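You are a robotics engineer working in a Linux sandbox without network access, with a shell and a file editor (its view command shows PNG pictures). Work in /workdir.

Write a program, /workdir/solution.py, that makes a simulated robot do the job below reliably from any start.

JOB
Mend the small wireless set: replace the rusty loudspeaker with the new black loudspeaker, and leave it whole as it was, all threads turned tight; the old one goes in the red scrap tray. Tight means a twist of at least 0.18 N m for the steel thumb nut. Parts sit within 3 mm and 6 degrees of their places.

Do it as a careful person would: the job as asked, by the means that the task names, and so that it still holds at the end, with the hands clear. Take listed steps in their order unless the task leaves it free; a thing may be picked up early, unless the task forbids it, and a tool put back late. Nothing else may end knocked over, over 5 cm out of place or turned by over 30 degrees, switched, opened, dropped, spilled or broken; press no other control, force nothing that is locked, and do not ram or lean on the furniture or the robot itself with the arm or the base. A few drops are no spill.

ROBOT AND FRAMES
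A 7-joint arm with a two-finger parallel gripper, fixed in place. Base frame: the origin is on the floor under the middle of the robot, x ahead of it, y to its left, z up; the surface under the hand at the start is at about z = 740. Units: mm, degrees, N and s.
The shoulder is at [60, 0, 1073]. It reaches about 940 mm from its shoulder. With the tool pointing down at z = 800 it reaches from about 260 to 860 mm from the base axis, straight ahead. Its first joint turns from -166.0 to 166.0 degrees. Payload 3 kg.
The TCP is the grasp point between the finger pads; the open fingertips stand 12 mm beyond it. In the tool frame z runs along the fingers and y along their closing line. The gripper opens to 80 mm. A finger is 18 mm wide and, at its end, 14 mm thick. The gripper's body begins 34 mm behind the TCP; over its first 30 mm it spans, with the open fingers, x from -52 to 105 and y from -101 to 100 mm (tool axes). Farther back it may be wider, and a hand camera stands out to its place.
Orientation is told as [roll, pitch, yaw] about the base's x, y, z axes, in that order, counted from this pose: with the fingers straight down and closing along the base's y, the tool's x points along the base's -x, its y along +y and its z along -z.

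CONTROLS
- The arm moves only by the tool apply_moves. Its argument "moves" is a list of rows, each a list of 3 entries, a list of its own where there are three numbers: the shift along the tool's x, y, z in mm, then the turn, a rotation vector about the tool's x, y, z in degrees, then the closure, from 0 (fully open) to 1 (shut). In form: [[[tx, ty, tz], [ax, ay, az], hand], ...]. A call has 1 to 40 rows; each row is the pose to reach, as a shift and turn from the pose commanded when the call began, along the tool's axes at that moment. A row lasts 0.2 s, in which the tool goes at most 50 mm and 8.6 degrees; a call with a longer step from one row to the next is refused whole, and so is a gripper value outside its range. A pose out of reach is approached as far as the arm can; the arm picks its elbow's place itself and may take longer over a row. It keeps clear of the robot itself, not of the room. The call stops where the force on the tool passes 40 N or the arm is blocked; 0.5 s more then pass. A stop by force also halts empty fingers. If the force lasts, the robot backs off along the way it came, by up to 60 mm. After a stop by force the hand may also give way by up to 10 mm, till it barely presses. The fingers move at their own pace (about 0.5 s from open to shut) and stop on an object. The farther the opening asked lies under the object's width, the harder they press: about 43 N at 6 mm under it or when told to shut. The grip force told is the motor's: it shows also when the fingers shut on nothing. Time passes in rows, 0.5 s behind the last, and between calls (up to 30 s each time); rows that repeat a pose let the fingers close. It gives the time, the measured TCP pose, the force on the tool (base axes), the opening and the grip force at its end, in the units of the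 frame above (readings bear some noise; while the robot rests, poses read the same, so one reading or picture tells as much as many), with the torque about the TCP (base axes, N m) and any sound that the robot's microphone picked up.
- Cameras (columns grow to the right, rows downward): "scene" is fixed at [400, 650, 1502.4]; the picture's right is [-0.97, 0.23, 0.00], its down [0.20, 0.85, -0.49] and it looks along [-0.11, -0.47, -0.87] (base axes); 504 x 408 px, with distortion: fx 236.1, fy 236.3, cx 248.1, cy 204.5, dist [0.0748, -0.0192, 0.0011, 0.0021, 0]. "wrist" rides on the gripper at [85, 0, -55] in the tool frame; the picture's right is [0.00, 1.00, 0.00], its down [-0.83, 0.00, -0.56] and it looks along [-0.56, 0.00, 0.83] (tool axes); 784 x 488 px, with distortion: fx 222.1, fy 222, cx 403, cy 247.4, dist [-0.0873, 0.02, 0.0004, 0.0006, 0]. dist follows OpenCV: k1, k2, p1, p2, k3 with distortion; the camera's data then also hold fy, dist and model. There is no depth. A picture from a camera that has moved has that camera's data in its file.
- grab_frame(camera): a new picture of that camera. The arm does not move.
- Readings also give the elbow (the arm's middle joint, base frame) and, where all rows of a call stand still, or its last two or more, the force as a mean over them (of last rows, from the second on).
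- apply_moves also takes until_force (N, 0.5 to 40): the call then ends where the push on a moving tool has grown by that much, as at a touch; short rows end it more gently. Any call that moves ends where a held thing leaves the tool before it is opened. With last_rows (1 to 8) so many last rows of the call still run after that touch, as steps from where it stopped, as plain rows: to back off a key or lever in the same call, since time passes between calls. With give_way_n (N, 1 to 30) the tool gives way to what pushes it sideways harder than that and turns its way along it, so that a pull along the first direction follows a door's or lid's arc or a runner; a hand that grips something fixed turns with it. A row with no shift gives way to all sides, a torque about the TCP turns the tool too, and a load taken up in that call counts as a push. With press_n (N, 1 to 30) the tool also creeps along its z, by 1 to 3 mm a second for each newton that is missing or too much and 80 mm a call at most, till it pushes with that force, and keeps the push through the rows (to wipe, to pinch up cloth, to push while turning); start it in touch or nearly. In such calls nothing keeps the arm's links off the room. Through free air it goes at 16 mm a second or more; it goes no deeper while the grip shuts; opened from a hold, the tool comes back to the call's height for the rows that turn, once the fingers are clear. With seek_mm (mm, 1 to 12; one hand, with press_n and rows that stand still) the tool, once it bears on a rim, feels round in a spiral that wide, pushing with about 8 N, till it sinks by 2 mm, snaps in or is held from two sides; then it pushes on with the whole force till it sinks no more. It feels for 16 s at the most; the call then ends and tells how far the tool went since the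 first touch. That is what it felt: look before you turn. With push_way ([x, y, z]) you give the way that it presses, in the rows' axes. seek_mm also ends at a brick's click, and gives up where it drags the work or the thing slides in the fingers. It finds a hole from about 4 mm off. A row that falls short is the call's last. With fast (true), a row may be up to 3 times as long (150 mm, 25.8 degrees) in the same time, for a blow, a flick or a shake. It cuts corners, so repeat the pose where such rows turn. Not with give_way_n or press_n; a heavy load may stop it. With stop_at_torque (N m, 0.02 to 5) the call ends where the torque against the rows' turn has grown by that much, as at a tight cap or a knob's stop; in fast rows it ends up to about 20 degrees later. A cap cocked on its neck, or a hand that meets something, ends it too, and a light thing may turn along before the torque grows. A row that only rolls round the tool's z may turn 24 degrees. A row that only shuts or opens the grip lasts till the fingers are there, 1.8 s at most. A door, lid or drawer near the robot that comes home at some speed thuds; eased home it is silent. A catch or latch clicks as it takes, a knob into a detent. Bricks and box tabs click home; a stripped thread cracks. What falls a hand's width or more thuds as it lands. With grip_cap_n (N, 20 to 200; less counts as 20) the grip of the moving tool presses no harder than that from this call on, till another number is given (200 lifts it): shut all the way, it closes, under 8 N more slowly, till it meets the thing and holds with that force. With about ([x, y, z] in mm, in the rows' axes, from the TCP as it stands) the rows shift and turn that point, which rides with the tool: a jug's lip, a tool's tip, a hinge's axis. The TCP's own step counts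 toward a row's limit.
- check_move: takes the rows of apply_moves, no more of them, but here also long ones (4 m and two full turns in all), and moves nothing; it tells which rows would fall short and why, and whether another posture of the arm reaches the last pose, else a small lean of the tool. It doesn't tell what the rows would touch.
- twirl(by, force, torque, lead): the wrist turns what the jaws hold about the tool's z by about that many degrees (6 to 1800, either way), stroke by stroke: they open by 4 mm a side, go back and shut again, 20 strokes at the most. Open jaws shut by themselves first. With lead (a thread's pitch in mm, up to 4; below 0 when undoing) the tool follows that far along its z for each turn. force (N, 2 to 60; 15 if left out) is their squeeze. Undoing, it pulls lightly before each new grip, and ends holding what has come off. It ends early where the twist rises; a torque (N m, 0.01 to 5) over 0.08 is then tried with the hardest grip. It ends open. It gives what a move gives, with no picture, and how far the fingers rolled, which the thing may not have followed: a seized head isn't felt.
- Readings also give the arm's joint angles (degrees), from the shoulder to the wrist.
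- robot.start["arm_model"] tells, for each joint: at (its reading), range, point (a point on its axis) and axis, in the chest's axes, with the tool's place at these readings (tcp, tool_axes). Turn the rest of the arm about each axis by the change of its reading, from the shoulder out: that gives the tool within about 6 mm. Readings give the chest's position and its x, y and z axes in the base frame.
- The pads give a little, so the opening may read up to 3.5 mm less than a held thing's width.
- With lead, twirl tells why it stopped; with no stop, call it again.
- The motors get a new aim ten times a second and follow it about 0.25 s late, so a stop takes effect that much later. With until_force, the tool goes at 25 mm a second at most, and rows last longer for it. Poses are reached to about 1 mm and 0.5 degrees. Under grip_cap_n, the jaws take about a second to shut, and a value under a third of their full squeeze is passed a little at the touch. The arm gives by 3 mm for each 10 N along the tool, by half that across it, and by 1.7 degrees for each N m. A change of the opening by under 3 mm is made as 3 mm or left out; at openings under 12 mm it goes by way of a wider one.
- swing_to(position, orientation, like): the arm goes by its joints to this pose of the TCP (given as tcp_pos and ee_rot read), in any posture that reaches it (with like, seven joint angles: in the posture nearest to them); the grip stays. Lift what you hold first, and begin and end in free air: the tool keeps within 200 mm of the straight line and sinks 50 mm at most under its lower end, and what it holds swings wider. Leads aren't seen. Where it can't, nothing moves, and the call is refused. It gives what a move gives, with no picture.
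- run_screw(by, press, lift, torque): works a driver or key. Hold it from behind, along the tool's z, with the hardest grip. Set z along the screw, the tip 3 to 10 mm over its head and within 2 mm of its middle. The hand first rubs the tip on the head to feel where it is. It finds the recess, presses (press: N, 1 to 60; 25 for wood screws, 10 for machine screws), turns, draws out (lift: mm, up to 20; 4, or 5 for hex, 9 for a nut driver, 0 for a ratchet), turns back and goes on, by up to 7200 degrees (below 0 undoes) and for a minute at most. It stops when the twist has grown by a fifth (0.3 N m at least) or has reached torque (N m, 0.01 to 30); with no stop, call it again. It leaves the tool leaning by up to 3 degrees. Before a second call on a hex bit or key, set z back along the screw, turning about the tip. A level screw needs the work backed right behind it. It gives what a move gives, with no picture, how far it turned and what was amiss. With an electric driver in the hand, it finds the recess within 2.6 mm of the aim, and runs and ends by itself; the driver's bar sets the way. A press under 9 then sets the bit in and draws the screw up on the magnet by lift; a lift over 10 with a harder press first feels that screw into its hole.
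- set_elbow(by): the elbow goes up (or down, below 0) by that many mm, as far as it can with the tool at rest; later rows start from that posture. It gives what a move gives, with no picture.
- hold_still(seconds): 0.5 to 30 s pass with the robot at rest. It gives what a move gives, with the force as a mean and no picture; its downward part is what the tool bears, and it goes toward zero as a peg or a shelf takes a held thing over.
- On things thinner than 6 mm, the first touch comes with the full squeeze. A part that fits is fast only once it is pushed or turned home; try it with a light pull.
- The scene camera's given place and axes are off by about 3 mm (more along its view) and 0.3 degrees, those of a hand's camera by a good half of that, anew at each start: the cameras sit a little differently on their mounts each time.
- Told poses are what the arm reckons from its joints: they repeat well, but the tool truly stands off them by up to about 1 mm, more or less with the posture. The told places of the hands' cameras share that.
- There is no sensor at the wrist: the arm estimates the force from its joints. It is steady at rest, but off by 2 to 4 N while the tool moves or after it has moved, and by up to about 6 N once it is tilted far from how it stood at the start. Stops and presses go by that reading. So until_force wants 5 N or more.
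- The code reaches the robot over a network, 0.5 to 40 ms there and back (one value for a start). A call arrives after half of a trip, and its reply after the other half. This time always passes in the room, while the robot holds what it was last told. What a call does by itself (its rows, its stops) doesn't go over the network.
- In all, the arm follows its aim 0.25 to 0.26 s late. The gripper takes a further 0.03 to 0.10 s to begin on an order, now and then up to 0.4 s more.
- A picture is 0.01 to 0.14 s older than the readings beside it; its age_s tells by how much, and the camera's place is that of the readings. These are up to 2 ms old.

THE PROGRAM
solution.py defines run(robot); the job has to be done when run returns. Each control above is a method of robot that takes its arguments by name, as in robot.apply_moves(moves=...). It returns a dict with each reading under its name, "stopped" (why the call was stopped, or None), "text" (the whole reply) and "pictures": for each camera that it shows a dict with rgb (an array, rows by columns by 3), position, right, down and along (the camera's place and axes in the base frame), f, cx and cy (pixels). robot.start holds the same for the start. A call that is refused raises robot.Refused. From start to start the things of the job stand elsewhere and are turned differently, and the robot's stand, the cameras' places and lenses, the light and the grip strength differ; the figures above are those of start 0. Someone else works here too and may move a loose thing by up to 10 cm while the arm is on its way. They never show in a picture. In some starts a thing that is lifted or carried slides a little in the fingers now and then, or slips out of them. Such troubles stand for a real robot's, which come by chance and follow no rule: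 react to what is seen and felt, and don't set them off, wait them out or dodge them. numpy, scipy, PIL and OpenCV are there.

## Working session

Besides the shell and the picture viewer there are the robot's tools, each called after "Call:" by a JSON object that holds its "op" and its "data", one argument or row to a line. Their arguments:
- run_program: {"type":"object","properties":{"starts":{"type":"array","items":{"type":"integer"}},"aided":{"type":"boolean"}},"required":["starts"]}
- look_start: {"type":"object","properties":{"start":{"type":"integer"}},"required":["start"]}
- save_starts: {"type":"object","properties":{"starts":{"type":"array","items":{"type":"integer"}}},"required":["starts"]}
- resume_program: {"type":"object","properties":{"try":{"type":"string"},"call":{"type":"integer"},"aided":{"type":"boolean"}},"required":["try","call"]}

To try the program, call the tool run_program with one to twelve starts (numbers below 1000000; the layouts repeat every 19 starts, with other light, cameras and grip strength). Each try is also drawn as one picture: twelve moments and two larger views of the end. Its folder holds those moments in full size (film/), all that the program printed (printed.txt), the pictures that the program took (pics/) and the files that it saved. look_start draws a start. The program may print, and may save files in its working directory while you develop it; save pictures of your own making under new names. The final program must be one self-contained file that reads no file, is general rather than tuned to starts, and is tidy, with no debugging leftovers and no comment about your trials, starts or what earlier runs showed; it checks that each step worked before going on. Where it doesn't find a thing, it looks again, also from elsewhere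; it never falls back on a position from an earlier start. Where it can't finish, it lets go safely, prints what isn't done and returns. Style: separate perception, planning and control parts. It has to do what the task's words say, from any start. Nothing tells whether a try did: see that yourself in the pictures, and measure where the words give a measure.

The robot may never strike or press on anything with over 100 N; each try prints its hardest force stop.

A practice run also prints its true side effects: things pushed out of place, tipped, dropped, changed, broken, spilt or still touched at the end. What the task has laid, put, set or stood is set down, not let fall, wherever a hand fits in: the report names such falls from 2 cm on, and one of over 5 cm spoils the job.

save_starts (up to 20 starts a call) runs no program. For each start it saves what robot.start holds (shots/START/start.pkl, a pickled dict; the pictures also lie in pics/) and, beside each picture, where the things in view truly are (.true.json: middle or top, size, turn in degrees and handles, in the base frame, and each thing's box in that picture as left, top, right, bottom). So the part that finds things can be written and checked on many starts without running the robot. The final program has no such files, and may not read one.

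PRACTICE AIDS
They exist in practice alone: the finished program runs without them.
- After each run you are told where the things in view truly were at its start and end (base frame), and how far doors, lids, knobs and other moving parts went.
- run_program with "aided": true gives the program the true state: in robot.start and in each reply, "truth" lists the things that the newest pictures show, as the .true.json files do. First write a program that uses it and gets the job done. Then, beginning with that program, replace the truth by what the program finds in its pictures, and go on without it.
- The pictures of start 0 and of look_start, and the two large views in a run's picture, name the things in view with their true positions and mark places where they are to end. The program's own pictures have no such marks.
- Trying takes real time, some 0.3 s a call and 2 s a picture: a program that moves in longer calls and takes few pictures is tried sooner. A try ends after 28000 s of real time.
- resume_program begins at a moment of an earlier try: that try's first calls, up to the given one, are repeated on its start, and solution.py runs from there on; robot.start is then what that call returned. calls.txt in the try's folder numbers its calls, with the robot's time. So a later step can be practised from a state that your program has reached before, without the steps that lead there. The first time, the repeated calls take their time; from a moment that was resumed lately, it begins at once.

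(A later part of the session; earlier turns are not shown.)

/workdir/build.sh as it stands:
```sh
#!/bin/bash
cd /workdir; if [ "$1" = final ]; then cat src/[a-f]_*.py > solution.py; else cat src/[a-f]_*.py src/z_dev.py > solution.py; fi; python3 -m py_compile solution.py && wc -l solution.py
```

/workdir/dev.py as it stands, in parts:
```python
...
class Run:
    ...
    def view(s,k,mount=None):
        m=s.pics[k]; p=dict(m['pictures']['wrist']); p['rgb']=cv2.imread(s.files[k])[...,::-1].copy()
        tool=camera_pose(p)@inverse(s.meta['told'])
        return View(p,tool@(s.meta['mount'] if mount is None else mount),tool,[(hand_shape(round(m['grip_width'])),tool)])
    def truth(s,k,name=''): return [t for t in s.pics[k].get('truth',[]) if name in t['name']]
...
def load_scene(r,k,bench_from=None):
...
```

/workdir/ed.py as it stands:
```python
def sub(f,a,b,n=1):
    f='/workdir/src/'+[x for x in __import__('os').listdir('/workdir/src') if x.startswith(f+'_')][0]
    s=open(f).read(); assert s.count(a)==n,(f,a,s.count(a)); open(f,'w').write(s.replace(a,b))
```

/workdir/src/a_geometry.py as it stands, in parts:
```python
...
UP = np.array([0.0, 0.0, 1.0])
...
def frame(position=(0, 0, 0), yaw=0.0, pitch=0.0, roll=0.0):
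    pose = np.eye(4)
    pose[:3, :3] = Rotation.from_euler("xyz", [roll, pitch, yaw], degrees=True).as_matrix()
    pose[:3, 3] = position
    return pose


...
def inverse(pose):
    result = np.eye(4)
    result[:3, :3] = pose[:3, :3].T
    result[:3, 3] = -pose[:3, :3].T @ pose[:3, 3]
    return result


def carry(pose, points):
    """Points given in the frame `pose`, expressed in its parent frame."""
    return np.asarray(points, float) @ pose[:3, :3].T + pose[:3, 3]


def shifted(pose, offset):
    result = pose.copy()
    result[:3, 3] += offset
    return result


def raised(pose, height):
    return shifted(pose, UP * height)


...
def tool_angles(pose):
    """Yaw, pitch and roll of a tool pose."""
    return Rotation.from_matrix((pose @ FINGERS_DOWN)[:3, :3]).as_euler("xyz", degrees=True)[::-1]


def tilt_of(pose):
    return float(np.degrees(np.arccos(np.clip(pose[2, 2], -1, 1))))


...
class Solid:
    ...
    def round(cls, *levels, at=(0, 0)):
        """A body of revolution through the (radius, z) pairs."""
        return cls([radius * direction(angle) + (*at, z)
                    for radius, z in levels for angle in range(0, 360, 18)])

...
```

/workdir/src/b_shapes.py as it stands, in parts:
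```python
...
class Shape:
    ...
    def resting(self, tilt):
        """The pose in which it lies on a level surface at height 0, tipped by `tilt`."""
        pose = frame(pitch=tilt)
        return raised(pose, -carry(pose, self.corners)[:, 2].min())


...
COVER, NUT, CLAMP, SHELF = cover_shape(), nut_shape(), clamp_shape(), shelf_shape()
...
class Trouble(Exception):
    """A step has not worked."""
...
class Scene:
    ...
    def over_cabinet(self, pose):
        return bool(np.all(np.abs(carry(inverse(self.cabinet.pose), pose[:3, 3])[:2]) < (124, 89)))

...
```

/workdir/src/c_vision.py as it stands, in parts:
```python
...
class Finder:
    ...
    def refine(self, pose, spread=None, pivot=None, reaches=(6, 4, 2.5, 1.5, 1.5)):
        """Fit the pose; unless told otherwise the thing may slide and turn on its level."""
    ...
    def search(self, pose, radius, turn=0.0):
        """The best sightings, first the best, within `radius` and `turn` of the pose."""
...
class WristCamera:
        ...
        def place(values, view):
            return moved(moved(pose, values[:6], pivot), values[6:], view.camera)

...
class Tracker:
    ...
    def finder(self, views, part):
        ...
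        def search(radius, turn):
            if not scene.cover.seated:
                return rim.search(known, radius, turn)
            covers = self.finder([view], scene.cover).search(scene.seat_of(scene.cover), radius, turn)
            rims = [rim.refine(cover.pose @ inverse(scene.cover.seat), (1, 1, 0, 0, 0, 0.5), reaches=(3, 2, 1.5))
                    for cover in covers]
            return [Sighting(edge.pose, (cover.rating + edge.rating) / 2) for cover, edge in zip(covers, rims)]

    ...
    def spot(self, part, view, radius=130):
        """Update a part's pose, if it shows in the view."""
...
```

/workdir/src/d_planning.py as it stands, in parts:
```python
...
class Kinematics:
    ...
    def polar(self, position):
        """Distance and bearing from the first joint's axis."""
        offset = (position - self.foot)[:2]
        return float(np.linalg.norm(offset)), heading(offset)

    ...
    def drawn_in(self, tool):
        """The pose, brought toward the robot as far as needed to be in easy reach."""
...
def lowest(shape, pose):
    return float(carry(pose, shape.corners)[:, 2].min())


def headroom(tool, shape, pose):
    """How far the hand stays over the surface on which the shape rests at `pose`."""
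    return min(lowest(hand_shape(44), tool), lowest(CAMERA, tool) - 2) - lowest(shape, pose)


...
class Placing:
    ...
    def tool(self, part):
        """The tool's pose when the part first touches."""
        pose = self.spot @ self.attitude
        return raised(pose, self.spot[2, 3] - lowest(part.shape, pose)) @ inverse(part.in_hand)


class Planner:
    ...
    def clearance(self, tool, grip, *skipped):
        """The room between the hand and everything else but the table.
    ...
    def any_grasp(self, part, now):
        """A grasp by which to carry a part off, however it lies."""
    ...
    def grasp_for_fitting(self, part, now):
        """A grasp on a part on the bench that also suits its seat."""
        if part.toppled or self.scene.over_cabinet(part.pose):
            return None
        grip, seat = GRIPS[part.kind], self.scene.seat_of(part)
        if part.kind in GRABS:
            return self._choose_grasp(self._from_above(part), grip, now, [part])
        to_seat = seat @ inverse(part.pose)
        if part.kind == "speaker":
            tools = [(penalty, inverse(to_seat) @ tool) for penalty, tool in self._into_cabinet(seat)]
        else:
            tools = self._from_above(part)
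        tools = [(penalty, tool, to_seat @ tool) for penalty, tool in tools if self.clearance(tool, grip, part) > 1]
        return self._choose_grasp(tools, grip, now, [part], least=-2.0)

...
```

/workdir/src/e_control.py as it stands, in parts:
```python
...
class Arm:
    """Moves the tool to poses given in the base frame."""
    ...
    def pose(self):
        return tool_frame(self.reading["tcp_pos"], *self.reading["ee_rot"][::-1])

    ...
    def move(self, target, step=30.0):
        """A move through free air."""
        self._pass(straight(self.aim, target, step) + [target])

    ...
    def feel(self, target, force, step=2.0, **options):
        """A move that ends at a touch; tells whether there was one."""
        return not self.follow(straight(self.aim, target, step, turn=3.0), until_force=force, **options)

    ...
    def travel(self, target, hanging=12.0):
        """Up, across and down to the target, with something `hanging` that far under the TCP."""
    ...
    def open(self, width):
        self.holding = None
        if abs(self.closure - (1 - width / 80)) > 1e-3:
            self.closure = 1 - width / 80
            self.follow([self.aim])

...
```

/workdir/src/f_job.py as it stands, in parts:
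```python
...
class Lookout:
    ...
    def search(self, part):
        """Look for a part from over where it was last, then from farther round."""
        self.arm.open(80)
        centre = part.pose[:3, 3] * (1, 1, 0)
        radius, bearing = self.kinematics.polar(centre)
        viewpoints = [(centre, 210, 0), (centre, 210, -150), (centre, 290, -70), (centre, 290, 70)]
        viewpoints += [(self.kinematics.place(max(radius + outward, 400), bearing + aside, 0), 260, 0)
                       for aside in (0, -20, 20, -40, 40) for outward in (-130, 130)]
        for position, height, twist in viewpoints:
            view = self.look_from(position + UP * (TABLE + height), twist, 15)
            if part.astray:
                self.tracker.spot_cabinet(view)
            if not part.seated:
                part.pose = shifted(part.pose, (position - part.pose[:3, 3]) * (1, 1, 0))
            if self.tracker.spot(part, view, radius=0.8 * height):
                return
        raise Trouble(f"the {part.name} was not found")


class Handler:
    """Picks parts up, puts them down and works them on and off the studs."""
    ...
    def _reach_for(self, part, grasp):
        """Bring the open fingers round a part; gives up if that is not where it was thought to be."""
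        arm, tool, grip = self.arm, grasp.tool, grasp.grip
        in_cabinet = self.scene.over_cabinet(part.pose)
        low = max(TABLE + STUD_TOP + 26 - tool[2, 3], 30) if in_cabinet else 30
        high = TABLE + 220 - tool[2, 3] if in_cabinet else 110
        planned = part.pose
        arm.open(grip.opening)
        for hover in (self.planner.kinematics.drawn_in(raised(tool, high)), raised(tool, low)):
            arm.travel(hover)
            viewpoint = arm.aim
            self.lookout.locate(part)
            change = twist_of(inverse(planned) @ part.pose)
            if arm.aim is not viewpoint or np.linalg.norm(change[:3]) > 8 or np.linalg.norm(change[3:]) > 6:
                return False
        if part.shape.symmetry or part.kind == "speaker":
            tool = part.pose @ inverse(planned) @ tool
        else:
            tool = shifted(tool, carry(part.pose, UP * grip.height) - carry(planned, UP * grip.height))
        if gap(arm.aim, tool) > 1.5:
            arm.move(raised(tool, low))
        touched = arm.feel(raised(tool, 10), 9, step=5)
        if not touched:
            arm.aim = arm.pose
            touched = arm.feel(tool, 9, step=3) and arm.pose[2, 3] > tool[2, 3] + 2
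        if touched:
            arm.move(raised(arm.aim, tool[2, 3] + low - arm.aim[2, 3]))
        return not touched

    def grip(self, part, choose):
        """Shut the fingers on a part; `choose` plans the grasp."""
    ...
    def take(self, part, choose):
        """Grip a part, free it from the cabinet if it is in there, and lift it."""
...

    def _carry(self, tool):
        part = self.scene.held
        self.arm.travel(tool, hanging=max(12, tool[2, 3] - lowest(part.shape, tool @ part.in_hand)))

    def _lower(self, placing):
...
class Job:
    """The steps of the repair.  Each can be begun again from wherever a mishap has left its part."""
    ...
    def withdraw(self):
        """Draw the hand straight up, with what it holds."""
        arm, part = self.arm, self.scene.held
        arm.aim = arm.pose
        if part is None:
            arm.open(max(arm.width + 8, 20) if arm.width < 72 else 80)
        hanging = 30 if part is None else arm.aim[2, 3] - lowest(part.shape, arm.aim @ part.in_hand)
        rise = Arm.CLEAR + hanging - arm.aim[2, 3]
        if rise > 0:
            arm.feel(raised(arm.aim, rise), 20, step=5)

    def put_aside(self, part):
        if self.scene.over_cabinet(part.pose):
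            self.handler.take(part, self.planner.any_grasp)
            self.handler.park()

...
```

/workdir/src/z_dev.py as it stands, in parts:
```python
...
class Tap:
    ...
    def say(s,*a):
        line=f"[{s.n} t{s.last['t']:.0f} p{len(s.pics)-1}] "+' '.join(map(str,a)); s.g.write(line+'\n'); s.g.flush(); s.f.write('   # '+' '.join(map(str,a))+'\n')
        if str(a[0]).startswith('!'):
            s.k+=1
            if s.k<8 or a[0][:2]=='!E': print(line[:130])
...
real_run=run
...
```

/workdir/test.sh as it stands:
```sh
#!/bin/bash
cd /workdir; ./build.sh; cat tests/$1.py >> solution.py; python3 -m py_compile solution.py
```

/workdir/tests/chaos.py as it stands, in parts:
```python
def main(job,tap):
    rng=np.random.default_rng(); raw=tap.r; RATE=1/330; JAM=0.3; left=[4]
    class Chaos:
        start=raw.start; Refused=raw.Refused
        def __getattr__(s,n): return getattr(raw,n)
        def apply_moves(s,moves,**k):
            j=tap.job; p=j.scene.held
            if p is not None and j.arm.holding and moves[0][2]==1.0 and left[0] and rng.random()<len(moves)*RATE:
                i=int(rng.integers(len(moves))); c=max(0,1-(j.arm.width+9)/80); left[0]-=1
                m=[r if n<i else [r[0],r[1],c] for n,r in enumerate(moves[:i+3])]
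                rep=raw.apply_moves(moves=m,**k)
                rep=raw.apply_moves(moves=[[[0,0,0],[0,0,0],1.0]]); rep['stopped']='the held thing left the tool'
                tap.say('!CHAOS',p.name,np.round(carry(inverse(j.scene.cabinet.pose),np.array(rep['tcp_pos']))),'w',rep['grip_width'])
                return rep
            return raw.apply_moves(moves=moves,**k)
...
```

```bash
cd /workdir && sed -n '272,400p' runs/039_start45/steps.log | grep -v cab | cut -c1-130 | head -70
```

```text
[554 t845 p129]  loose thumb nut True 0.85/5 [578.73 110.5  740.  ] err[-0.3 -0.5  0.5] dyaw0.0 tilt0.0/0
[556 t847 p130]  loose thumb nut True 0.83/5 [578.59 110.93 740.  ] err[-0.4 -0.1  0.5] dyaw0.0 tilt0.0/0
[561 t853 p131]  held thumb nut 0.81/1 [-0.36 -0.27 14.72] d [-0.2  0.2  0.5 -0.   0.  -0. ] w 25.2 err[-1.2 -0.9  0.7] dyaw0.0 ti
[561 t853 p131] INSERT 
[563 t856 p132]  held thumb nut 0.75/12 [-0.2  -0.25 14.52] d [ 0.2 -0.   0.2 -0.   0.2 -0. ] w 25.2 err[-1.  -0.1  0.3] dyaw0.0 t
[565 t858 p133]  held thumb nut 0.73/12 [-0.15 -0.3  14.47] d [ 0.1  0.   0.  -0.   0.2  0. ] w 25.2 err[-0.1 -0.1  0.2] dyaw0.0 t
[571 t863 p133]  settle [ 0.09 -0.48  0.03]
[579 t870 p133]  settle [-0.61 -0.08  0.13]
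[579 t870 p133] !CHAOS thumb nut [ 72.   1. 131.] w 0.0
[580 t873 p133] !TROUBLE the part has left the fingers [809.8, 227.7, 871.0]
[580 t873 p133] REGROUP thumb nut
[582 t877 p133] SEARCH thumb nut
[586 t882 p134]  seat thumb nut False 0.08/3 [   0.82    1.38 -100.      0.      0.     20.1 ] err[ -15.    27.  -100.5] dyaw0.0 t
[586 t882 p134]  loose thumb nut True 0.85/46 [825.53 199.77 855.  ] err[ 0.5 -1.2 -0.5] dyaw0.0 tilt180.0/178
[586 t882 p134] FASTEN thumb nut
[586 t882 p134] FIT thumb nut
[586 t882 p134] TAKE thumb nut
[589 t901 p135]  seat thumb nut False 0.04/3 [ 33.01   2.06  15.   -31.42 177.24   0.  ] err[ 0.5 -1.2 -0.5] dyaw0.0 tilt180.0/178
[589 t901 p135]  loose thumb nut True 0.96/45 [824.23 200.02 840.  ] err[-0.8 -1.  -0.5] dyaw0.0 tilt0.0/178
[589 t901 p135] !reach again thumb nut [824. 200. 840.]
[591 t909 p136]  seat thumb nut False 0.06/3 [  32.19    1.03    0.     -0.     -0.   -159.9 ] err[-0.8 -1.  -0.5] dyaw0.0 tilt0.0
[591 t909 p136]  loose thumb nut True 0.81/45 [824.75 200.02 855.  ] err[-0.2 -1.  -0.5] dyaw0.0 tilt180.0/178
[591 t909 p136] !reach again thumb nut [825. 200. 855.]
[593 t917 p137]  seat thumb nut False 0.04/3 [ 32.43   1.49  15.   177.24  31.42  -0.  ] err[-0.2 -1.  -0.5] dyaw0.0 tilt180.0/178
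[593 t917 p137]  loose thumb nut True 0.96/45 [824.71 200.06 840.  ] err[-0.3 -0.9 -0.5] dyaw0.0 tilt0.0/178
[593 t917 p137] !reach again thumb nut [825. 200. 840.]
[595 t925 p138]  seat thumb nut False 0.04/3 [32.38  1.47  0.    0.    0.   20.1 ] err[-0.3 -0.9 -0.5] dyaw0.0 tilt0.0/178
[595 t925 p138]  loose thumb nut True 0.82/45 [824.94 199.83 855.  ] err[-0.1 -1.2 -0.5] dyaw0.0 tilt180.0/178
[595 t925 p138] !reach again thumb nut [825. 200. 855.]
[597 t934 p139]  seat thumb nut False 0.03/3 [ 32.69   1.57  15.   -31.42 177.24   0.  ] err[-0.1 -1.2 -0.5] dyaw0.0 tilt180.0/178
[597 t934 p139]  loose thumb nut True 0.95/45 [824.8  199.89 840.  ] err[-0.2 -1.1 -0.5] dyaw0.0 tilt0.0/178
[597 t934 p139] !reach again thumb nut [825. 200. 840.]
[599 t943 p140]  seat thumb nut False 0.05/3 [  32.58    1.47    0.     -0.     -0.   -159.9 ] err[-0.2 -1.1 -0.5] dyaw0.0 tilt0.0
[599 t943 p140]  loose thumb nut True 0.82/45 [824.66 199.86 855.  ] err[-0.3 -1.1 -0.5] dyaw0.0 tilt180.0/178
[599 t943 p140] !reach again thumb nut [825. 200. 855.]
[601 t952 p141]  seat thumb nut False 0.03/3 [ 32.53   1.33  15.   177.24  31.42  -0.  ] err[-0.3 -1.1 -0.5] dyaw0.0 tilt180.0/178
[601 t952 p141]  loose thumb nut True 0.95/45 [824.63 200.01 840.  ] err[-0.4 -1.  -0.5] dyaw0.0 tilt0.0/178
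[601 t952 p141] !reach again thumb nut [825. 200. 840.]
[603 t960 p142]  seat thumb nut False 0.05/3 [32.39  1.37  0.    0.    0.   20.1 ] err[-0.4 -1.  -0.5] dyaw0.0 tilt0.0/178
[603 t960 p142]  loose thumb nut True 0.81/45 [824.78 199.91 855.  ] err[-0.2 -1.1 -0.5] dyaw0.0 tilt180.0/178
[603 t960 p142] !reach again thumb nut [825. 200. 855.]
[603 t960 p142] !TROUBLE the thumb nut could not be gripped [815.0, 197.6, 960.3]
[603 t960 p142] REGROUP thumb nut
[604 t968 p142] SEARCH thumb nut
[607 t972 p143]  seat thumb nut False 0.05/3 [ 32.58   1.43  15.   -31.44 177.23   0.  ] err[-0.2 -1.1 -0.5] dyaw0.0 tilt180.0/178
[607 t972 p143]  loose thumb nut True 0.85/45 [825.39 199.99 855.  ] err[ 0.4 -1.  -0.5] dyaw0.0 tilt180.0/178
[607 t972 p143] FASTEN thumb nut
[607 t972 p143] FIT thumb nut
[607 t972 p143] TAKE thumb nut
[610 t995 p144]  seat thumb nut False 0.05/3 [ 32.8    1.99  15.   -46.77 173.82   0.  ] err[ 0.4 -1.  -0.5] dyaw0.0 tilt180.0/178
[610 t995 p144]  loose thumb nut True 0.95/45 [824.27 199.9  840.  ] err[-0.7 -1.1 -0.5] dyaw0.0 tilt0.0/178
[610 t995 p144] !reach again thumb nut [824. 200. 840.]
[612 t1005 p145]  seat thumb nut False 0.05/3 [  32.36    0.97    0.     -0.     -0.   -149.88] err[-0.7 -1.1 -0.5] dyaw0.0 tilt0.
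[612 t1005 p145]  loose thumb nut True 0.82/45 [824.49 199.98 855.  ] err[-0.5 -1.  -0.5] dyaw0.0 tilt180.0/178
[612 t1005 p145] !reach again thumb nut [824. 200. 855.]
[614 t1015 p146]  seat thumb nut False 0.04/3 [ 32.38   1.2   15.   173.82  46.77  -0.  ] err[-0.5 -1.  -0.5] dyaw0.0 tilt180.0/17
[614 t1015 p146]  loose thumb nut True 0.95/45 [824.44 199.96 840.  ] err[-0.6 -1.  -0.5] dyaw0.0 tilt0.0/178
[614 t1015 p146] !reach again thumb nut [824. 200. 840.]
[616 t1024 p147]  seat thumb nut False 0.04/3 [32.38  1.14  0.    0.    0.   30.12] err[-0.6 -1.  -0.5] dyaw0.0 tilt0.0/178
[616 t1024 p147]  loose thumb nut True 0.83/45 [824.94 200.09 855.  ] err[-0.1 -0.9 -0.5] dyaw0.0 tilt180.0/178
[616 t1024 p147] !reach again thumb nut [825. 200. 855.]
[618 t1033 p148]  seat thumb nut False 0.04/3 [ 32.5    1.64  15.   -46.77 173.82   0.  ] err[-0.1 -0.9 -0.5] dyaw0.0 tilt180.0/17
[618 t1033 p148]  loose thumb nut True 0.95/45 [824.51 199.9  840.  ] err[-0.5 -1.1 -0.5] dyaw0.0 tilt0.0/178
[618 t1033 p148] !reach again thumb nut [825. 200. 840.]
[620 t1042 p149]  seat thumb nut False 0.04/3 [  32.47    1.18    0.     -0.     -0.   -149.88] err[-0.5 -1.1 -0.5] dyaw0.0 tilt0.
[620 t1042 p149]  loose thumb nut True 0.82/45 [824.78 200.09 855.  ] err[-0.2 -0.9 -0.5] dyaw0.0 tilt180.0/178
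[620 t1042 p149] !reach again thumb nut [825. 200. 855.]
[622 t1052 p150]  seat thumb nut False 0.04/3 [ 32.42   1.51  15.   173.82  46.77  -0.  ] err[-0.2 -0.9 -0.5] dyaw0.0 tilt180.0/17
[622 t1052 p150]  loose thumb nut True 0.95/45 [824.5  199.92 840.  ] err[-0.5 -1.1 -0.5] dyaw0.0 tilt0.0/178
[622 t1052 p150] !reach again thumb nut [825. 200. 840.]
```

```bash
cd /workdir && cat > q.py <<'EOF'
from dev import *
r=Run(39,45)
sc,t,pl=load_scene(r,134); part=[p for p in sc.parts if p.kind=='nut' and p.astray][0]
for k in range(134,141):
    v=r.view(k); t0=time.time(); ok=t.spot(part,v); print(k,ok,part.pose[:3,3],round(tilt_of(part.pose)),len(part.views),round(time.time()-t0,1))
    f=t.finder(part.views,part); up=frame((*part.pose[:2,3],840)); dn=up@NUT.resting(180)
    print('    all',f.refine(up).rating,f.refine(dn).rating,' this',t.finder([v],part).refine(up).rating,t.finder([v],part).refine(dn).rating)
for st,ks in ((40,(44,45,46,47)),(42,(54,55))):
  r=Run(39,st)
  sc,t,pl=load_scene(r,ks[0]); part=[p for p in sc.parts if p.kind=='shelf'][0]
  for k in ks:
    v=r.view(k);  T=r.truth(k,'shelf'); t0=time.time(); ok=t.spot(part,v,170)
    print(st,k,ok,np.round(carry(part.pose,UP*17)-T[0]['centre']) if T else '',round(tilt_of(part.pose)),T and T[0]['tilt'],round(time.time()-t0,1))
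    g=pl.any_grasp(part,v.tool); print('   grasp',g and (g.tool[:3,3],tool_angles(g.tool),pl.clearance(g.tool,g.grip,part)))
EOF
python3 q.py
```

```text
134 True [825.53 199.77 855.  ] 180 1 6.5
    all 0.5429520457150456 0.8455732709632826  this 0.5429520457150456 0.8455732709632826
135 True [824.06 200.14 855.  ] 180 2 6.2
    all 0.614947573463704 0.7960544028908184  this 0.9590418432175641 0.9023430925141542
136 True [824.75 200.01 855.  ] 180 3 7.2
    all 0.541423799528176 0.7616841178253191  this 0.6562951793113886 0.8045516234308209
137 True [824.48 200.34 855.  ] 180 4 6.4
    all 0.6320693075481026 0.7888402481254022  this 0.9568134957244313 0.8903512498751915
138 True [824.94 199.85 855.  ] 180 4 7.3
    all 0.6550395388740522 0.7976567330780113  this 0.6595700014610525 0.8122544087631611
139 True [824.6  200.19 855.  ] 180 4 6.8
    all 0.6708864337349978 0.8268430542065868  this 0.9549920089136321 0.9084386041595526
140 True [824.66 199.86 855.  ] 180 4 6.8
    all 0.6713067736080597 0.82848106027434  this 0.6892795443025761 0.8195421443553044
40 44 True [-0.  0.  0.] 34 34 16.2
   grasp (array([480.96, 232.  , 810.35]), array([-171.96,   34.16,    0.09]), np.float64(30.0))
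40 45 True [3. 1. 2.] 33 34 30.4
   grasp (array([484.29, 232.5 , 811.8 ]), array([-172.51,   33.35,   -0.87]), np.float64(30.0))
40 46 True [2. 0. 2.] 34 34 0.9
   grasp (array([483.05, 231.78, 812.24]), array([-172.36,   34.14,    0.04]), np.float64(30.0))
40 47 True [0. 1. 0.] 34 34 0.9
   grasp (array([481.59, 232.45, 810.59]), array([-172.1 ,   33.92,    0.04]), np.float64(30.0))
42 54 True [ 0. -0.  0.] 0 0 16.3
   grasp (array([439.35, 381.76, 810.47]), array([70.95, -0.02,  0.08]), np.float64(10.415472518007618))
42 55 True [ 0. -0.  0.] 0 0 0.5
   grasp (array([439.23, 381.86, 810.47]), array([70.9 , -0.02,  0.08]), np.float64(10.415238372114118))
```

```bash
cd /workdir && cat > e2.py <<'EOF'
from ed import sub
sub('f','''        centre = part.pose[:3, 3] * (1, 1, 0)
        radius, bearing = self.kinematics.polar(centre)
        viewpoints = [(centre, 210, 0), (centre, 210, -150), (centre, 290, -70), (centre, 290, 70)]
        viewpoints += [(self.kinematics.place(max(radius + outward, 400), bearing + aside, 0), 260, 0)
                       for aside in (0, -20, 20, -40, 40) for outward in (-130, 130)]
''','''        last = part.pose
        centre = last[:3, 3] * (1, 1, 0)
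        radius, bearing = self.kinematics.polar(centre)
        viewpoints = [(centre, 210, 0), (centre, 210, -150), (centre, 290, -70), (centre, 290, 70)]
        viewpoints += [(self.kinematics.place(np.clip(radius + outward, 400, 820), bearing + aside, 0), 260, 0)
                       for aside in (0, -20, 20, -40, 40) for outward in (-130, 130)]
''')
sub('f','''                return
        raise Trouble(f"the {part.name} was not found")
''','''                return
        part.pose = last
        raise Trouble(f"the {part.name} was not found")
''')
sub('f','''        planned = part.pose
        arm.open(grip.opening)
        for hover in (self.planner.kinematics.drawn_in(raised(tool, high)), raised(tool, low)):
''','''        planned = part.pose
        away = planned[:3, 2] if part.astray and part.propped else UP
        arm.open(grip.opening)
        for hover in (self.planner.kinematics.drawn_in(raised(tool, high)), shifted(tool, away * low)):
''')
sub('f','''            arm.move(raised(tool, low))
        touched = arm.feel(raised(tool, 10), 9, step=5)
''','''            arm.move(shifted(tool, away * low))
        touched = arm.feel(shifted(tool, away * 10), 9, step=5)
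''')
sub('f','''            arm.move(raised(arm.aim, tool[2, 3] + low - arm.aim[2, 3]))
        return not touched''','''            arm.move(shifted(arm.aim, away * (tool[2, 3] + low - arm.aim[2, 3])))
        return not touched''')
sub('f','''    def _carry(self, tool):
        part = self.scene.held
        self.arm.travel(tool, hanging=max(12, tool[2, 3] - lowest(part.shape, tool @ part.in_hand)))
''','''    def _carry(self, tool):
        self.arm.travel(tool, max(hanging(self.scene.held, pose) for pose in (self.arm.aim, tool)))
''')
sub('f','''        hanging = 30 if part is None else arm.aim[2, 3] - lowest(part.shape, arm.aim @ part.in_hand)
        rise = Arm.CLEAR + hanging - arm.aim[2, 3]
''','''        rise = Arm.CLEAR + (30 if part is None else hanging(part, arm.aim)) - arm.aim[2, 3]
''')
sub('d','''def headroom(tool''','''def hanging(part, tool):
    """How far the held part or the fingertips reach down under the TCP."""
    return max(12.0, tool[2, 3] - lowest(part.shape, tool @ part.in_hand))


def headroom(tool''')
sub('f','''        if self.scene.over_cabinet(part.pose):
            self.handler.take(part, self.planner.any_grasp)''','''        if part.propped or self.scene.over_cabinet(part.pose):
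            self.handler.take(part, self.planner.any_grasp)''')
sub('d','''        if part.toppled or self.scene.over_cabinet(part.pose):
            return None''','''        if part.toppled or part.propped or self.scene.over_cabinet(part.pose):
            return None''')
EOF
python3 e2.py; grep -n "hanging" src/*.py; grep -n "!" runs/039_start42/steps.log | cut -c1-150 | head -30;  grep -n "!" runs/039_start40/steps.log | cut -c1-150 | head; grep -n "!" runs/039_start45/steps.log | cut -c1-150 | head -5
```

```text
src/d_planning.py:115:def hanging(part, tool):
src/e_control.py:98:    def travel(self, target, hanging=12.0):
src/e_control.py:99:        """Up, across and down to the target, with something `hanging` that far under the TCP."""
src/e_control.py:103:        height = self.CLEAR + hanging + (0 if self.holding else 45)
src/f_job.py:236:        self.arm.travel(tool, max(hanging(self.scene.held, pose) for pose in (self.arm.aim, tool)))
src/f_job.py:531:        rise = Arm.CLEAR + (30 if part is None else hanging(part, arm.aim)) - arm.aim[2, 3]
12:[66 t214 p20] !JAM -6
81:[225 t448 p53] !CHAOS shelf [-344.   19.  168.] w 0.0
82:[226 t453 p53] !TROUBLE the part has left the fingers [389.1, 399.1, 908.3]
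142:[307 t706 p78] !TROUBLE the hand cannot get at the new loudspeaker [540.8, 558.5, 873.3]
175:[339 t771 p92] !TROUBLE the new loudspeaker was not found [138.3, 655.0, 1000.1]
202:[361 t816 p103] !TROUBLE the hand cannot get at the new loudspeaker [446.5, 361.7, 1000.0]
235:[389 t876 p117] !TROUBLE the new loudspeaker was not found [67.7, 718.9, 999.4]
266:[417 t931 p131] !TROUBLE the new loudspeaker was not found [-395.3, 556.1, 999.6]
279:[427 t957 p136] !TROUBLE a pose is out of reach [-395.8, 555.2, 1001.1]
280:[427 t957 p136] !END cpu 252
80:[196 t300 p43] !CHAOS shelf [  15. -171.  168.] w 0.0
81:[197 t306 p43] !TROUBLE the part has left the fingers [489.4, 211.3, 907.7]
136:[268 t555 p64] !CHAOS old loudspeaker [-320.  -72.  129.] w 0.0
137:[269 t558 p64] !TROUBLE the part has left the fingers [541.5, 556.6, 869.1]
148:[281 t572 p67] !reach again new loudspeaker [414. 384. 740.]
175:[354 t662 p79] !probes clamp 5
194:[410 t724 p86] !probes clamp 5
210:[428 t812 p91] !reach again shelf [498. 235. 740.]
226:[442 t964 p96] !reach again shelf [505. 236. 740.]
233:[450 t1023 p98] !reach again shelf [505. 234. 740.]
69:[174 t269 p38] !CHAOS back cover [-587. -430.   47.] w 0.0
70:[175 t272 p38] !TROUBLE the part has left the fingers [121.3, 611.3, 786.7]
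131:[273 t439 p64] !reach again new loudspeaker [405. 505. 740.]
164:[347 t541 p81] !CHAOS clamp [ 67.  -3. 161.] w 0.0
165:[348 t543 p81] !TROUBLE the part has left the fingers [804.0, 231.5, 901.0]
```

```bash
cd /workdir && sed -i 's/^def hanging(part, tool)/def overhang(part, tool)/' src/d_planning.py && sed -i 's/max(hanging(self.scene.held/max(overhang(self.scene.held/; s/else hanging(part, arm.aim)/else overhang(part, arm.aim)/' src/f_job.py && cat > tests/drop.py <<'EOF'

def main(job,tap):
    rng=np.random.default_rng(); raw=tap.r; count={}; armed=[False]; Job.ATTEMPTS=9
    class Chaos:
        start=raw.start; Refused=raw.Refused
        def __getattr__(s,n): return getattr(raw,n)
        def apply_moves(s,moves,**k):
            j=tap.job; p=j.scene.held
            if armed[0] and p is not None and p.small and count.get(id(p),0)<2:
                armed[0]=False
                P=np.array([carry(inverse(j.scene.cabinet.pose)@j.arm.pose,r[0]) for r in moves])
                ok=np.flatnonzero((np.abs(P[:,0])>190)|(np.abs(P[:,1])>155))
                if len(ok):
                    count[id(p)]=count.get(id(p),0)+1
                    i=max(0,int(rng.choice(ok))-2); c=max(0,1-(j.arm.width+9)/80)
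                    m=[r if n<i else [r[0],r[1],c] for n,r in enumerate(moves[:i+3])]
                    rep=raw.apply_moves(moves=m,**k)
                    rep=raw.apply_moves(moves=[[[0,0,0],[0,0,0],1.0]]); rep['stopped']='the held thing left the tool'
                    tap.say('CHAOS',p.name,np.round(carry(inverse(j.scene.cabinet.pose),np.array(rep['tcp_pos']))),'w',rep['grip_width'])
                    return rep
            return raw.apply_moves(moves=moves,**k)
    tap.r=Chaos(); tap.k=4
    f=Handler.insert
    def insert(h):
        armed[0]=True
        return f(h)
    Handler.insert=insert
    real_run(tap)
EOF
./test.sh drop
```

```text
2309 solution.py
```

Call:
{"op": "run_program", "data": {
  "starts": [51,52,53,54,55,56,58,60],
  "aided": true
}}

```text
start 51: the program ran to its end; ended at 1330 s after 775 calls; force stops 0; side effects: none; picture: runs/040_start51/film.png
truly, at the start (base frame, mm): midget radio cabinet middle [656.0, 393.0, 798.0], turned 10.0 degrees; new black loudspeaker middle [422.0, 544.0, 764.0], turned 78.0 degrees; midget back cover middle [655.0, 400.0, 848.0], turned 10.0 degrees; steel thumb nut middle [584.0, 388.0, 848.0], turned 10.0 degrees; steel thumb nut middle [726.0, 412.0, 848.0], turned 10.0 degrees; red scrap tray top [505.0, 734.0, 744.0], turned 135.0 degrees
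truly, at the end (base frame, mm): midget radio cabinet middle [649.0, 388.0, 798.0], turned 9.0 degrees; midget back cover middle [647.0, 396.0, 848.0], turned 10.0 degrees; steel thumb nut middle [577.0, 384.0, 848.0], turned 122.0 degrees; steel thumb nut middle [719.0, 407.0, 848.0], turned -176.0 degrees; rusty loudspeaker middle [503.0, 731.0, 768.0], turned 2.0 degrees; red scrap tray top [505.0, 734.0, 744.0], turned 135.0 degrees; radio leaflet middle [888.0, 634.0, 873.0], turned -42.0 degrees; red scrap tray middle [505.0, 734.0, 754.0], turned -45.0 degrees; silver valve screen middle [914.0, 97.0, 771.0], turned -45.0 degrees; silver valve screen middle [968.0, 151.0, 771.0], turned -45.0 degrees
[272 t430 p64] !reach again new loudspeaker [421. 543. 740.]
[310 t484 p72] !TROUBLE the part has left the fingers [390.3, 337.3, 811.8]
[328 t550 p76] !TROUBLE the part has left the fingers [395.3, 334.5, 893.0]
The set is mended.
[767 t1330 p162] !END cpu 305

start 52: the program ran to its end; ended at 1348 s after 803 calls; force stops 0; side effects: none; picture: runs/040_start52/film.png
truly, at the start (base frame, mm): midget radio cabinet middle [654.0, -214.0, 798.0], turned -81.0 degrees; new black loudspeaker middle [707.0, 63.0, 764.0], turned -76.0 degrees; midget back cover middle [661.0, -213.0, 848.0], turned -81.0 degrees; steel thumb nut middle [649.0, -142.0, 848.0], turned -81.0 degrees; steel thumb nut middle [672.0, -284.0, 848.0], turned -81.0 degrees; red scrap tray top [926.0, 112.0, 744.0], turned 90.0 degrees
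truly, at the end (base frame, mm): midget radio cabinet middle [656.0, -215.0, 798.0], turned -81.0 degrees; midget back cover middle [664.0, -214.0, 848.0], turned -81.0 degrees; steel thumb nut middle [652.0, -142.0, 848.0], turned 94.0 degrees; steel thumb nut middle [675.0, -285.0, 848.0], turned -39.0 degrees; rusty loudspeaker middle [921.0, 112.0, 768.0], turned 130.0 degrees; red scrap tray top [926.0, 112.0, 744.0], turned 90.0 degrees; radio leaflet middle [1047.0, -221.0, 873.0], turned -90.0 degrees
[273 t431 p64] !reach again new loudspeaker [707.  63. 740.]
[311 t487 p72] !TROUBLE the part has left the fingers [774.2, 183.9, 812.1]
[329 t537 p76] !TROUBLE the part has left the fingers [754.4, 63.9, 942.6]
The set is mended.
[795 t1348 p170] !END cpu 282

start 53: the program ran to its end; ended at 1383 s after 813 calls; force stops 0; side effects: none; picture: runs/040_start53/film.png
truly, at the start (base frame, mm): midget radio cabinet middle [506.0, 361.0, 798.0], turned -42.0 degrees; new black loudspeaker middle [293.0, 507.0, 764.0], turned 162.0 degrees; midget back cover middle [511.0, 366.0, 848.0], turned -42.0 degrees; steel thumb nut middle [458.0, 414.0, 848.0], turned -42.0 degrees; steel thumb nut middle [565.0, 318.0, 848.0], turned -42.0 degrees; red scrap tray top [434.0, 663.0, 744.0], turned 135.0 degrees; red scrap tray middle [434.0, 663.0, 754.0], turned -45.0 degrees
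truly, at the end (base frame, mm): midget radio cabinet middle [501.0, 362.0, 798.0], turned -43.0 degrees; midget back cover middle [507.0, 368.0, 848.0], turned -43.0 degrees; steel thumb nut middle [453.0, 416.0, 848.0], turned 78.0 degrees; steel thumb nut middle [558.0, 318.0, 848.0], turned 61.0 degrees; rusty loudspeaker middle [435.0, 664.0, 768.0], turned -24.0 degrees; red scrap tray top [434.0, 663.0, 744.0], turned 135.0 degrees; red scrap tray middle [434.0, 663.0, 754.0], turned -45.0 degrees; radio leaflet middle [840.0, 519.0, 873.0], turned -49.0 degrees
[241 t384 p55] !slid clamp 0.87/12 [-14.15   0.86  54.04] d [ 0.2 -0.  -4.   0.7  0.3 -0. ] w 13.6 err[-0.8  0.6  1.4] dyaw0.0 til
[264 t422 p62] !slid old loudspeaker 0.66/12 [-2.25  0.7  48.46] d [-0.1  0.1 -0.3  0.2 -0.1  5. ] w 50.8 err[-1.5  0.2  0.6] dyaw
[276 t439 p66] !reach again new loudspeaker [292. 508. 740.]
The set is mended.
[805 t1383 p178] !END cpu 305

start 54: the program ran to its end; ended at 1426 s after 826 calls; force stops 0; side effects: none; picture: runs/040_start54/film.png
truly, at the start (base frame, mm): midget radio cabinet middle [609.0, 333.0, 798.0], turned -75.0 degrees; new black loudspeaker middle [361.0, 544.0, 764.0], turned -76.0 degrees; midget back cover middle [616.0, 335.0, 848.0], turned -75.0 degrees; steel thumb nut middle [597.0, 405.0, 848.0], turned -75.0 degrees; steel thumb nut middle [634.0, 265.0, 848.0], turned -75.0 degrees; red scrap tray top [540.0, 699.0, 744.0], turned 135.0 degrees
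truly, at the end (base frame, mm): midget radio cabinet middle [605.0, 336.0, 798.0], turned -75.0 degrees; midget back cover middle [612.0, 338.0, 848.0], turned -75.0 degrees; steel thumb nut middle [593.0, 407.0, 848.0], turned -51.0 degrees; steel thumb nut middle [630.0, 268.0, 848.0], turned 27.0 degrees; rusty loudspeaker middle [537.0, 695.0, 768.0], turned 111.0 degrees; red scrap tray top [540.0, 699.0, 744.0], turned 135.0 degrees; radio leaflet middle [832.0, 532.0, 873.0], turned -40.0 degrees; red scrap tray middle [540.0, 699.0, 754.0], turned -45.0 degrees
[284 t477 p65] !reach again new loudspeaker [361. 544. 740.]
[294 t491 p67] !TROUBLE the part has left the fingers [360.8, 543.8, 813.6]
[334 t550 p76] !TROUBLE the part has left the fingers [396.5, 333.6, 812.8]
The set is mended.
[818 t1426 p170] !END cpu 319

start 55: the program ran to its end; ended at 1581 s after 890 calls; force stops 0; side effects: none; picture: runs/040_start55/film.png
truly, at the start (base frame, mm): midget radio cabinet middle [575.0, 318.0, 798.0], turned 2.0 degrees; new black loudspeaker middle [331.0, 460.0, 764.0], turned -62.0 degrees; midget back cover middle [575.0, 325.0, 848.0], turned 2.0 degrees; steel thumb nut middle [503.0, 323.0, 848.0], turned 2.0 degrees; steel thumb nut middle [647.0, 327.0, 848.0], turned 2.0 degrees; red scrap tray top [450.0, 602.0, 744.0], turned -146.0 degrees
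truly, at the end (base frame, mm): midget radio cabinet middle [582.0, 315.0, 798.0], turned 2.0 degrees; midget back cover middle [581.0, 321.0, 848.0], turned 1.0 degrees; steel thumb nut middle [509.0, 320.0, 848.0], turned 154.0 degrees; steel thumb nut middle [653.0, 324.0, 848.0], turned 29.0 degrees; rusty loudspeaker middle [450.0, 603.0, 768.0], turned 29.0 degrees; red scrap tray top [450.0, 602.0, 744.0], turned -146.0 degrees; radio leaflet middle [812.0, 589.0, 873.0], turned -50.0 degrees; red scrap tray middle [450.0, 602.0, 754.0], turned 34.0 degrees
[282 t481 p65] !reach again new loudspeaker [331. 460. 740.]
[320 t535 p73] !TROUBLE the part has left the fingers [315.8, 324.2, 812.8]
[338 t599 p77] !TROUBLE the part has left the fingers [326.5, 322.3, 892.9]
The set is mended.
[882 t1581 p180] !END cpu 379

start 56: the program ran to its end; ended at 1472 s after 846 calls; force stops 0; side effects: none; picture: runs/040_start56/film.png
truly, at the start (base frame, mm): midget radio cabinet middle [706.0, 237.0, 798.0], turned -13.0 degrees; new black loudspeaker middle [383.0, 463.0, 764.0], turned -152.0 degrees; midget back cover middle [707.0, 244.0, 848.0], turned -13.0 degrees; steel thumb nut middle [637.0, 260.0, 848.0], turned -13.0 degrees; steel thumb nut middle [777.0, 227.0, 848.0], turned -13.0 degrees; red scrap tray top [505.0, 663.0, 744.0], turned 135.0 degrees
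truly, at the end (base frame, mm): midget radio cabinet middle [710.0, 234.0, 798.0], turned -13.0 degrees; midget back cover middle [712.0, 242.0, 848.0], turned -13.0 degrees; steel thumb nut middle [642.0, 258.0, 848.0], turned 80.0 degrees; steel thumb nut middle [782.0, 225.0, 848.0], turned 143.0 degrees; rusty loudspeaker middle [501.0, 659.0, 768.0], turned 131.0 degrees; red scrap tray top [505.0, 663.0, 744.0], turned 135.0 degrees; radio leaflet middle [849.0, 478.0, 873.0], turned -45.0 degrees; silver valve screen middle [914.0, 26.0, 771.0], turned -45.0 degrees; silver valve screen middle [968.0, 80.0, 771.0], turned -45.0 degrees; grey valve middle [998.0, -8.0, 783.0], turned -35.0 degrees; glass valve middle [1044.0, 37.0, 792.0], turned -60.0 degrees; cream tuning drum middle [953.0, -54.0, 758.0], turned -45.0 degrees
[273 t430 p64] !reach again new loudspeaker [385. 462. 740.]
[279 t436 p66] !reach again new loudspeaker [399. 550. 740.]
[315 t491 p74] !TROUBLE the part has left the fingers [456.2, 245.0, 812.7]
The set is mended.
[838 t1472 p177] !END cpu 370

start 58: the program ran to its end; ended at 1443 s after 824 calls; force stops 0; side effects: none; picture: runs/040_start58/film.png
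truly, at the start (base frame, mm): midget radio cabinet middle [604.0, 246.0, 798.0], turned -93.0 degrees; new black loudspeaker middle [407.0, 449.0, 764.0], turned -86.0 degrees; midget back cover middle [612.0, 245.0, 848.0], turned -93.0 degrees; steel thumb nut middle [616.0, 317.0, 848.0], turned -93.0 degrees; steel thumb nut middle [607.0, 173.0, 848.0], turned -93.0 degrees; red scrap tray top [576.0, 593.0, 744.0], turned 135.0 degrees
truly, at the end (base frame, mm): midget radio cabinet middle [605.0, 255.0, 798.0], turned -93.0 degrees; midget back cover middle [613.0, 253.0, 848.0], turned -93.0 degrees; steel thumb nut middle [616.0, 326.0, 848.0], turned -1.0 degrees; steel thumb nut middle [608.0, 182.0, 848.0], turned 32.0 degrees; rusty loudspeaker middle [569.0, 586.0, 768.0], turned 63.0 degrees; red scrap tray top [576.0, 593.0, 744.0], turned 135.0 degrees; radio leaflet middle [947.0, 434.0, 873.0], turned -57.0 degrees; red scrap tray middle [576.0, 593.0, 754.0], turned -45.0 degrees
[236 t369 p53] !TROUBLE the part has left the fingers [624.6, 314.0, 846.8]
[286 t453 p67] !reach again new loudspeaker [408. 448. 740.]
[324 t508 p75] !TROUBLE the part has left the fingers [564.6, 34.2, 812.7]
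The set is mended.
[816 t1443 p174] !END cpu 354

start 60: the program ran to its end; ended at 1672 s after 868 calls; force stops 0; side effects: none; picture: runs/040_start60/film.png
truly, at the start (base frame, mm): midget radio cabinet middle [607.0, 414.0, 798.0], turned -52.0 degrees; new black loudspeaker middle [331.0, 467.0, 764.0], turned 104.0 degrees; midget back cover middle [613.0, 419.0, 848.0], turned -52.0 degrees; steel thumb nut middle [568.0, 475.0, 848.0], turned -52.0 degrees; steel thumb nut middle [658.0, 363.0, 848.0], turned -52.0 degrees; red scrap tray top [505.0, 663.0, 744.0], turned 135.0 degrees
truly, at the end (base frame, mm): midget radio cabinet middle [596.0, 406.0, 798.0], turned -49.0 degrees; midget back cover middle [601.0, 412.0, 848.0], turned -49.0 degrees; steel thumb nut middle [554.0, 465.0, 848.0], turned 77.0 degrees; steel thumb nut middle [648.0, 356.0, 848.0], turned -87.0 degrees; rusty loudspeaker middle [498.0, 656.0, 768.0], turned 161.0 degrees; red scrap tray top [505.0, 663.0, 744.0], turned 135.0 degrees; radio leaflet middle [860.0, 548.0, 873.0], turned -47.0 degrees; red scrap tray middle [505.0, 663.0, 754.0], turned -45.0 degrees
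[325 t686 p68] !reach again new loudspeaker [330. 467. 740.]
[363 t740 p76] !TROUBLE the part has left the fingers [385.7, 333.2, 812.2]
[381 t797 p80] !TROUBLE the part has left the fingers [395.6, 343.5, 934.8]
The set is mended.
[860 t1672 p179] !END cpu 350
```

```bash
cd /workdir && cat > dr.py <<'EOF'
import sys,glob,re
for d in sorted(glob.glob(f'runs/{sys.argv[1]}_start*')):
    out=[];cur=None
    for l in open(d+'/steps.log'):
        if 'CHAOS' in l or ('TROUBLE the part has left' in l and (cur is None or len(cur)>1)):
            cur=[('N:' if 'TROUBLE' in l else '')+(l.split('CHAOS')[1].split('[')[0].strip().split()[-1] if 'CHAOS' in l else '')]; out.append(cur); first=True
        elif cur is not None:
            m=re.search(r'tilt([\d.]+)/(\d+)',l)
            if ' loose' in l and first and 'True' in l and m: cur.append(f'{float(m[1]):.0f}/{m[2]}'); first=False
            elif ' loose' in l and 'False' in l: cur.append('?')
            elif 'PARK' in l: cur.append('P'); first=True
            elif '!reach' in l: cur.append('r')
            elif '!TROUBLE' in l and 'left the' not in l: cur.append('T')
            elif '!shut' in l: cur.append('s')
            elif 'INSERT' in l or 'PUT_ASIDE' in l: cur=None
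    print(d[-7:],' | '.join(' '.join(c) for c in out))
EOF
python3 dr.py 040; grep -h "!" runs/040_start*/steps.log | grep -v "left the fingers\|reach again\|END" | cut -c1-140
```

```text
start51 clamp 0/0 | clamp 0/0 | clamp 0/0 | clamp 0/0 | nut 0/0 | nut 0/0 | nut 0/0 | nut 0/0
start52 clamp 0/0 | clamp 0/0 | clamp 0/0 | clamp 0/0 | nut 0/0 | nut 180/180 P 0/0 | nut 0/0 | nut 0/0
start53 clamp 0/0 | clamp 0/0 | clamp 0/0 | clamp 104/104 P 104/104 P 0/0 | N: 0/0 | nut 0/0 | nut 0/0 | nut 0/0 | nut 0/0
start54 N: 0/0 | clamp 0/0 | clamp 0/0 | clamp 0/0 | clamp 0/0 | nut 0/0 | nut 0/0 | N: 0/0 | nut 0/0 | nut 0/0
start55 clamp 0/0 | clamp 0/0 | clamp 0/0 | clamp 104/103 P 104/103 P 0/0 | nut 0/0 | nut 0/0 | nut 0/0 | nut 0/0
start56 clamp 0/0 | clamp 104/103 P 104/104 P 0/0 | clamp 0/0 | clamp 0/0 | nut 0/0 | nut 0/0 | nut 0/0 | nut 0/0
start58 N: | clamp 0/0 | clamp 0/0 | clamp 0/0 | clamp 104/104 P 104/104 P 0/0 | nut 0/0 | nut 0/0 | nut 0/0 | nut 0/0
start60 clamp 0/0 | clamp 104/103 P 104/103 P 0/0 | clamp 0/0 | clamp 0/0 | nut 0/0 | nut 0/0 | nut 0/0 | N: 0/0 | nut 0/0
[534 t971 p120] !probes thumb nut 2
[241 t384 p55] !slid clamp 0.87/12 [-14.15   0.86  54.04] d [ 0.2 -0.  -4.   0.7  0.3 -0. ] w 13.6 err[-0.8  0.6  1.4] dyaw0.0 tilt0.8/1
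[264 t422 p62] !slid old loudspeaker 0.66/12 [-2.25  0.7  48.46] d [-0.1  0.1 -0.3  0.2 -0.1  5. ] w 50.8 err[-1.5  0.2  0.6] dyaw-0.8 tilt0
[407 t750 p96] !slid clamp 0.95/12 [18.6   1.04 -3.79] d [ 5.7  0.1  2.1 -0.  -3.2  0.2] w 14.3 err[-0.3 -0.   0.3] dyaw0.0 tilt100.9/99
[457 t848 p104] !slid shelf 0.88/12 [ 0.84  0.76 30.06] d [-0.4  0.  -7.2  0.2  0.6 -0. ] w 9.3 err[-0.5  0.4  0.8] dyaw0.1 tilt0.6/1
[728 t1301 p154] !probes thumb nut 5
[416 t815 p95] !slid clamp 0.57/12 [-9.28 16.98 -0.57] d [ 1.7  2.1 -2.9 -3.3  5.1 12.9] w 53.2 err[ 0.   2.6 -2.1] dyaw0.0 tilt108.8/104
[418 t818 p96] !slid clamp 0.84/12 [-9.23 18.86 -1.14] d [ -0.1  -0.6  -1.9   3.4  -5.3 -13.8] w 53.2 err[0.5 0.  0.2] dyaw0.0 tilt98.1/98
[483 t930 p109] !probes clamp 4
[769 t1425 p161] !probes thumb nut 5
[353 t618 p83] !slid clamp 0.37/12 [18.64 -4.05 -1.13] d [-0.7  1.5  0.3 -1.4 14.   5. ] w 14.2 err[-0.7 -4.7 -4.5] dyaw0.0 tilt118.2/105
[512 t928 p115] !probes shelf 4
[481 t896 p108] !probes clamp 3
[524 t1137 p114] !slid shelf 0.80/12 [ 1.07 -0.63 26.76] d [-0.   0.1 -3.3 -0.   0.1 -0.1] w 9.7 err[-1.1 -0.2  0.8] dyaw0.0 tilt0.0/0
```

```bash
cd /workdir && sed -e 's/RATE=1\/330; JAM=0.3/RATE=1\/130; JAM=0.0/' -e 's/if p is not None and j.arm.holding/if p is not None and not p.small and j.arm.holding/' -e 's/tap.r=Chaos()/tap.r=Chaos(); tap.k=3/' tests/chaos.py > tests/chaosbig.py && ./test.sh chaosbig
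```

```text
2309 solution.py
```

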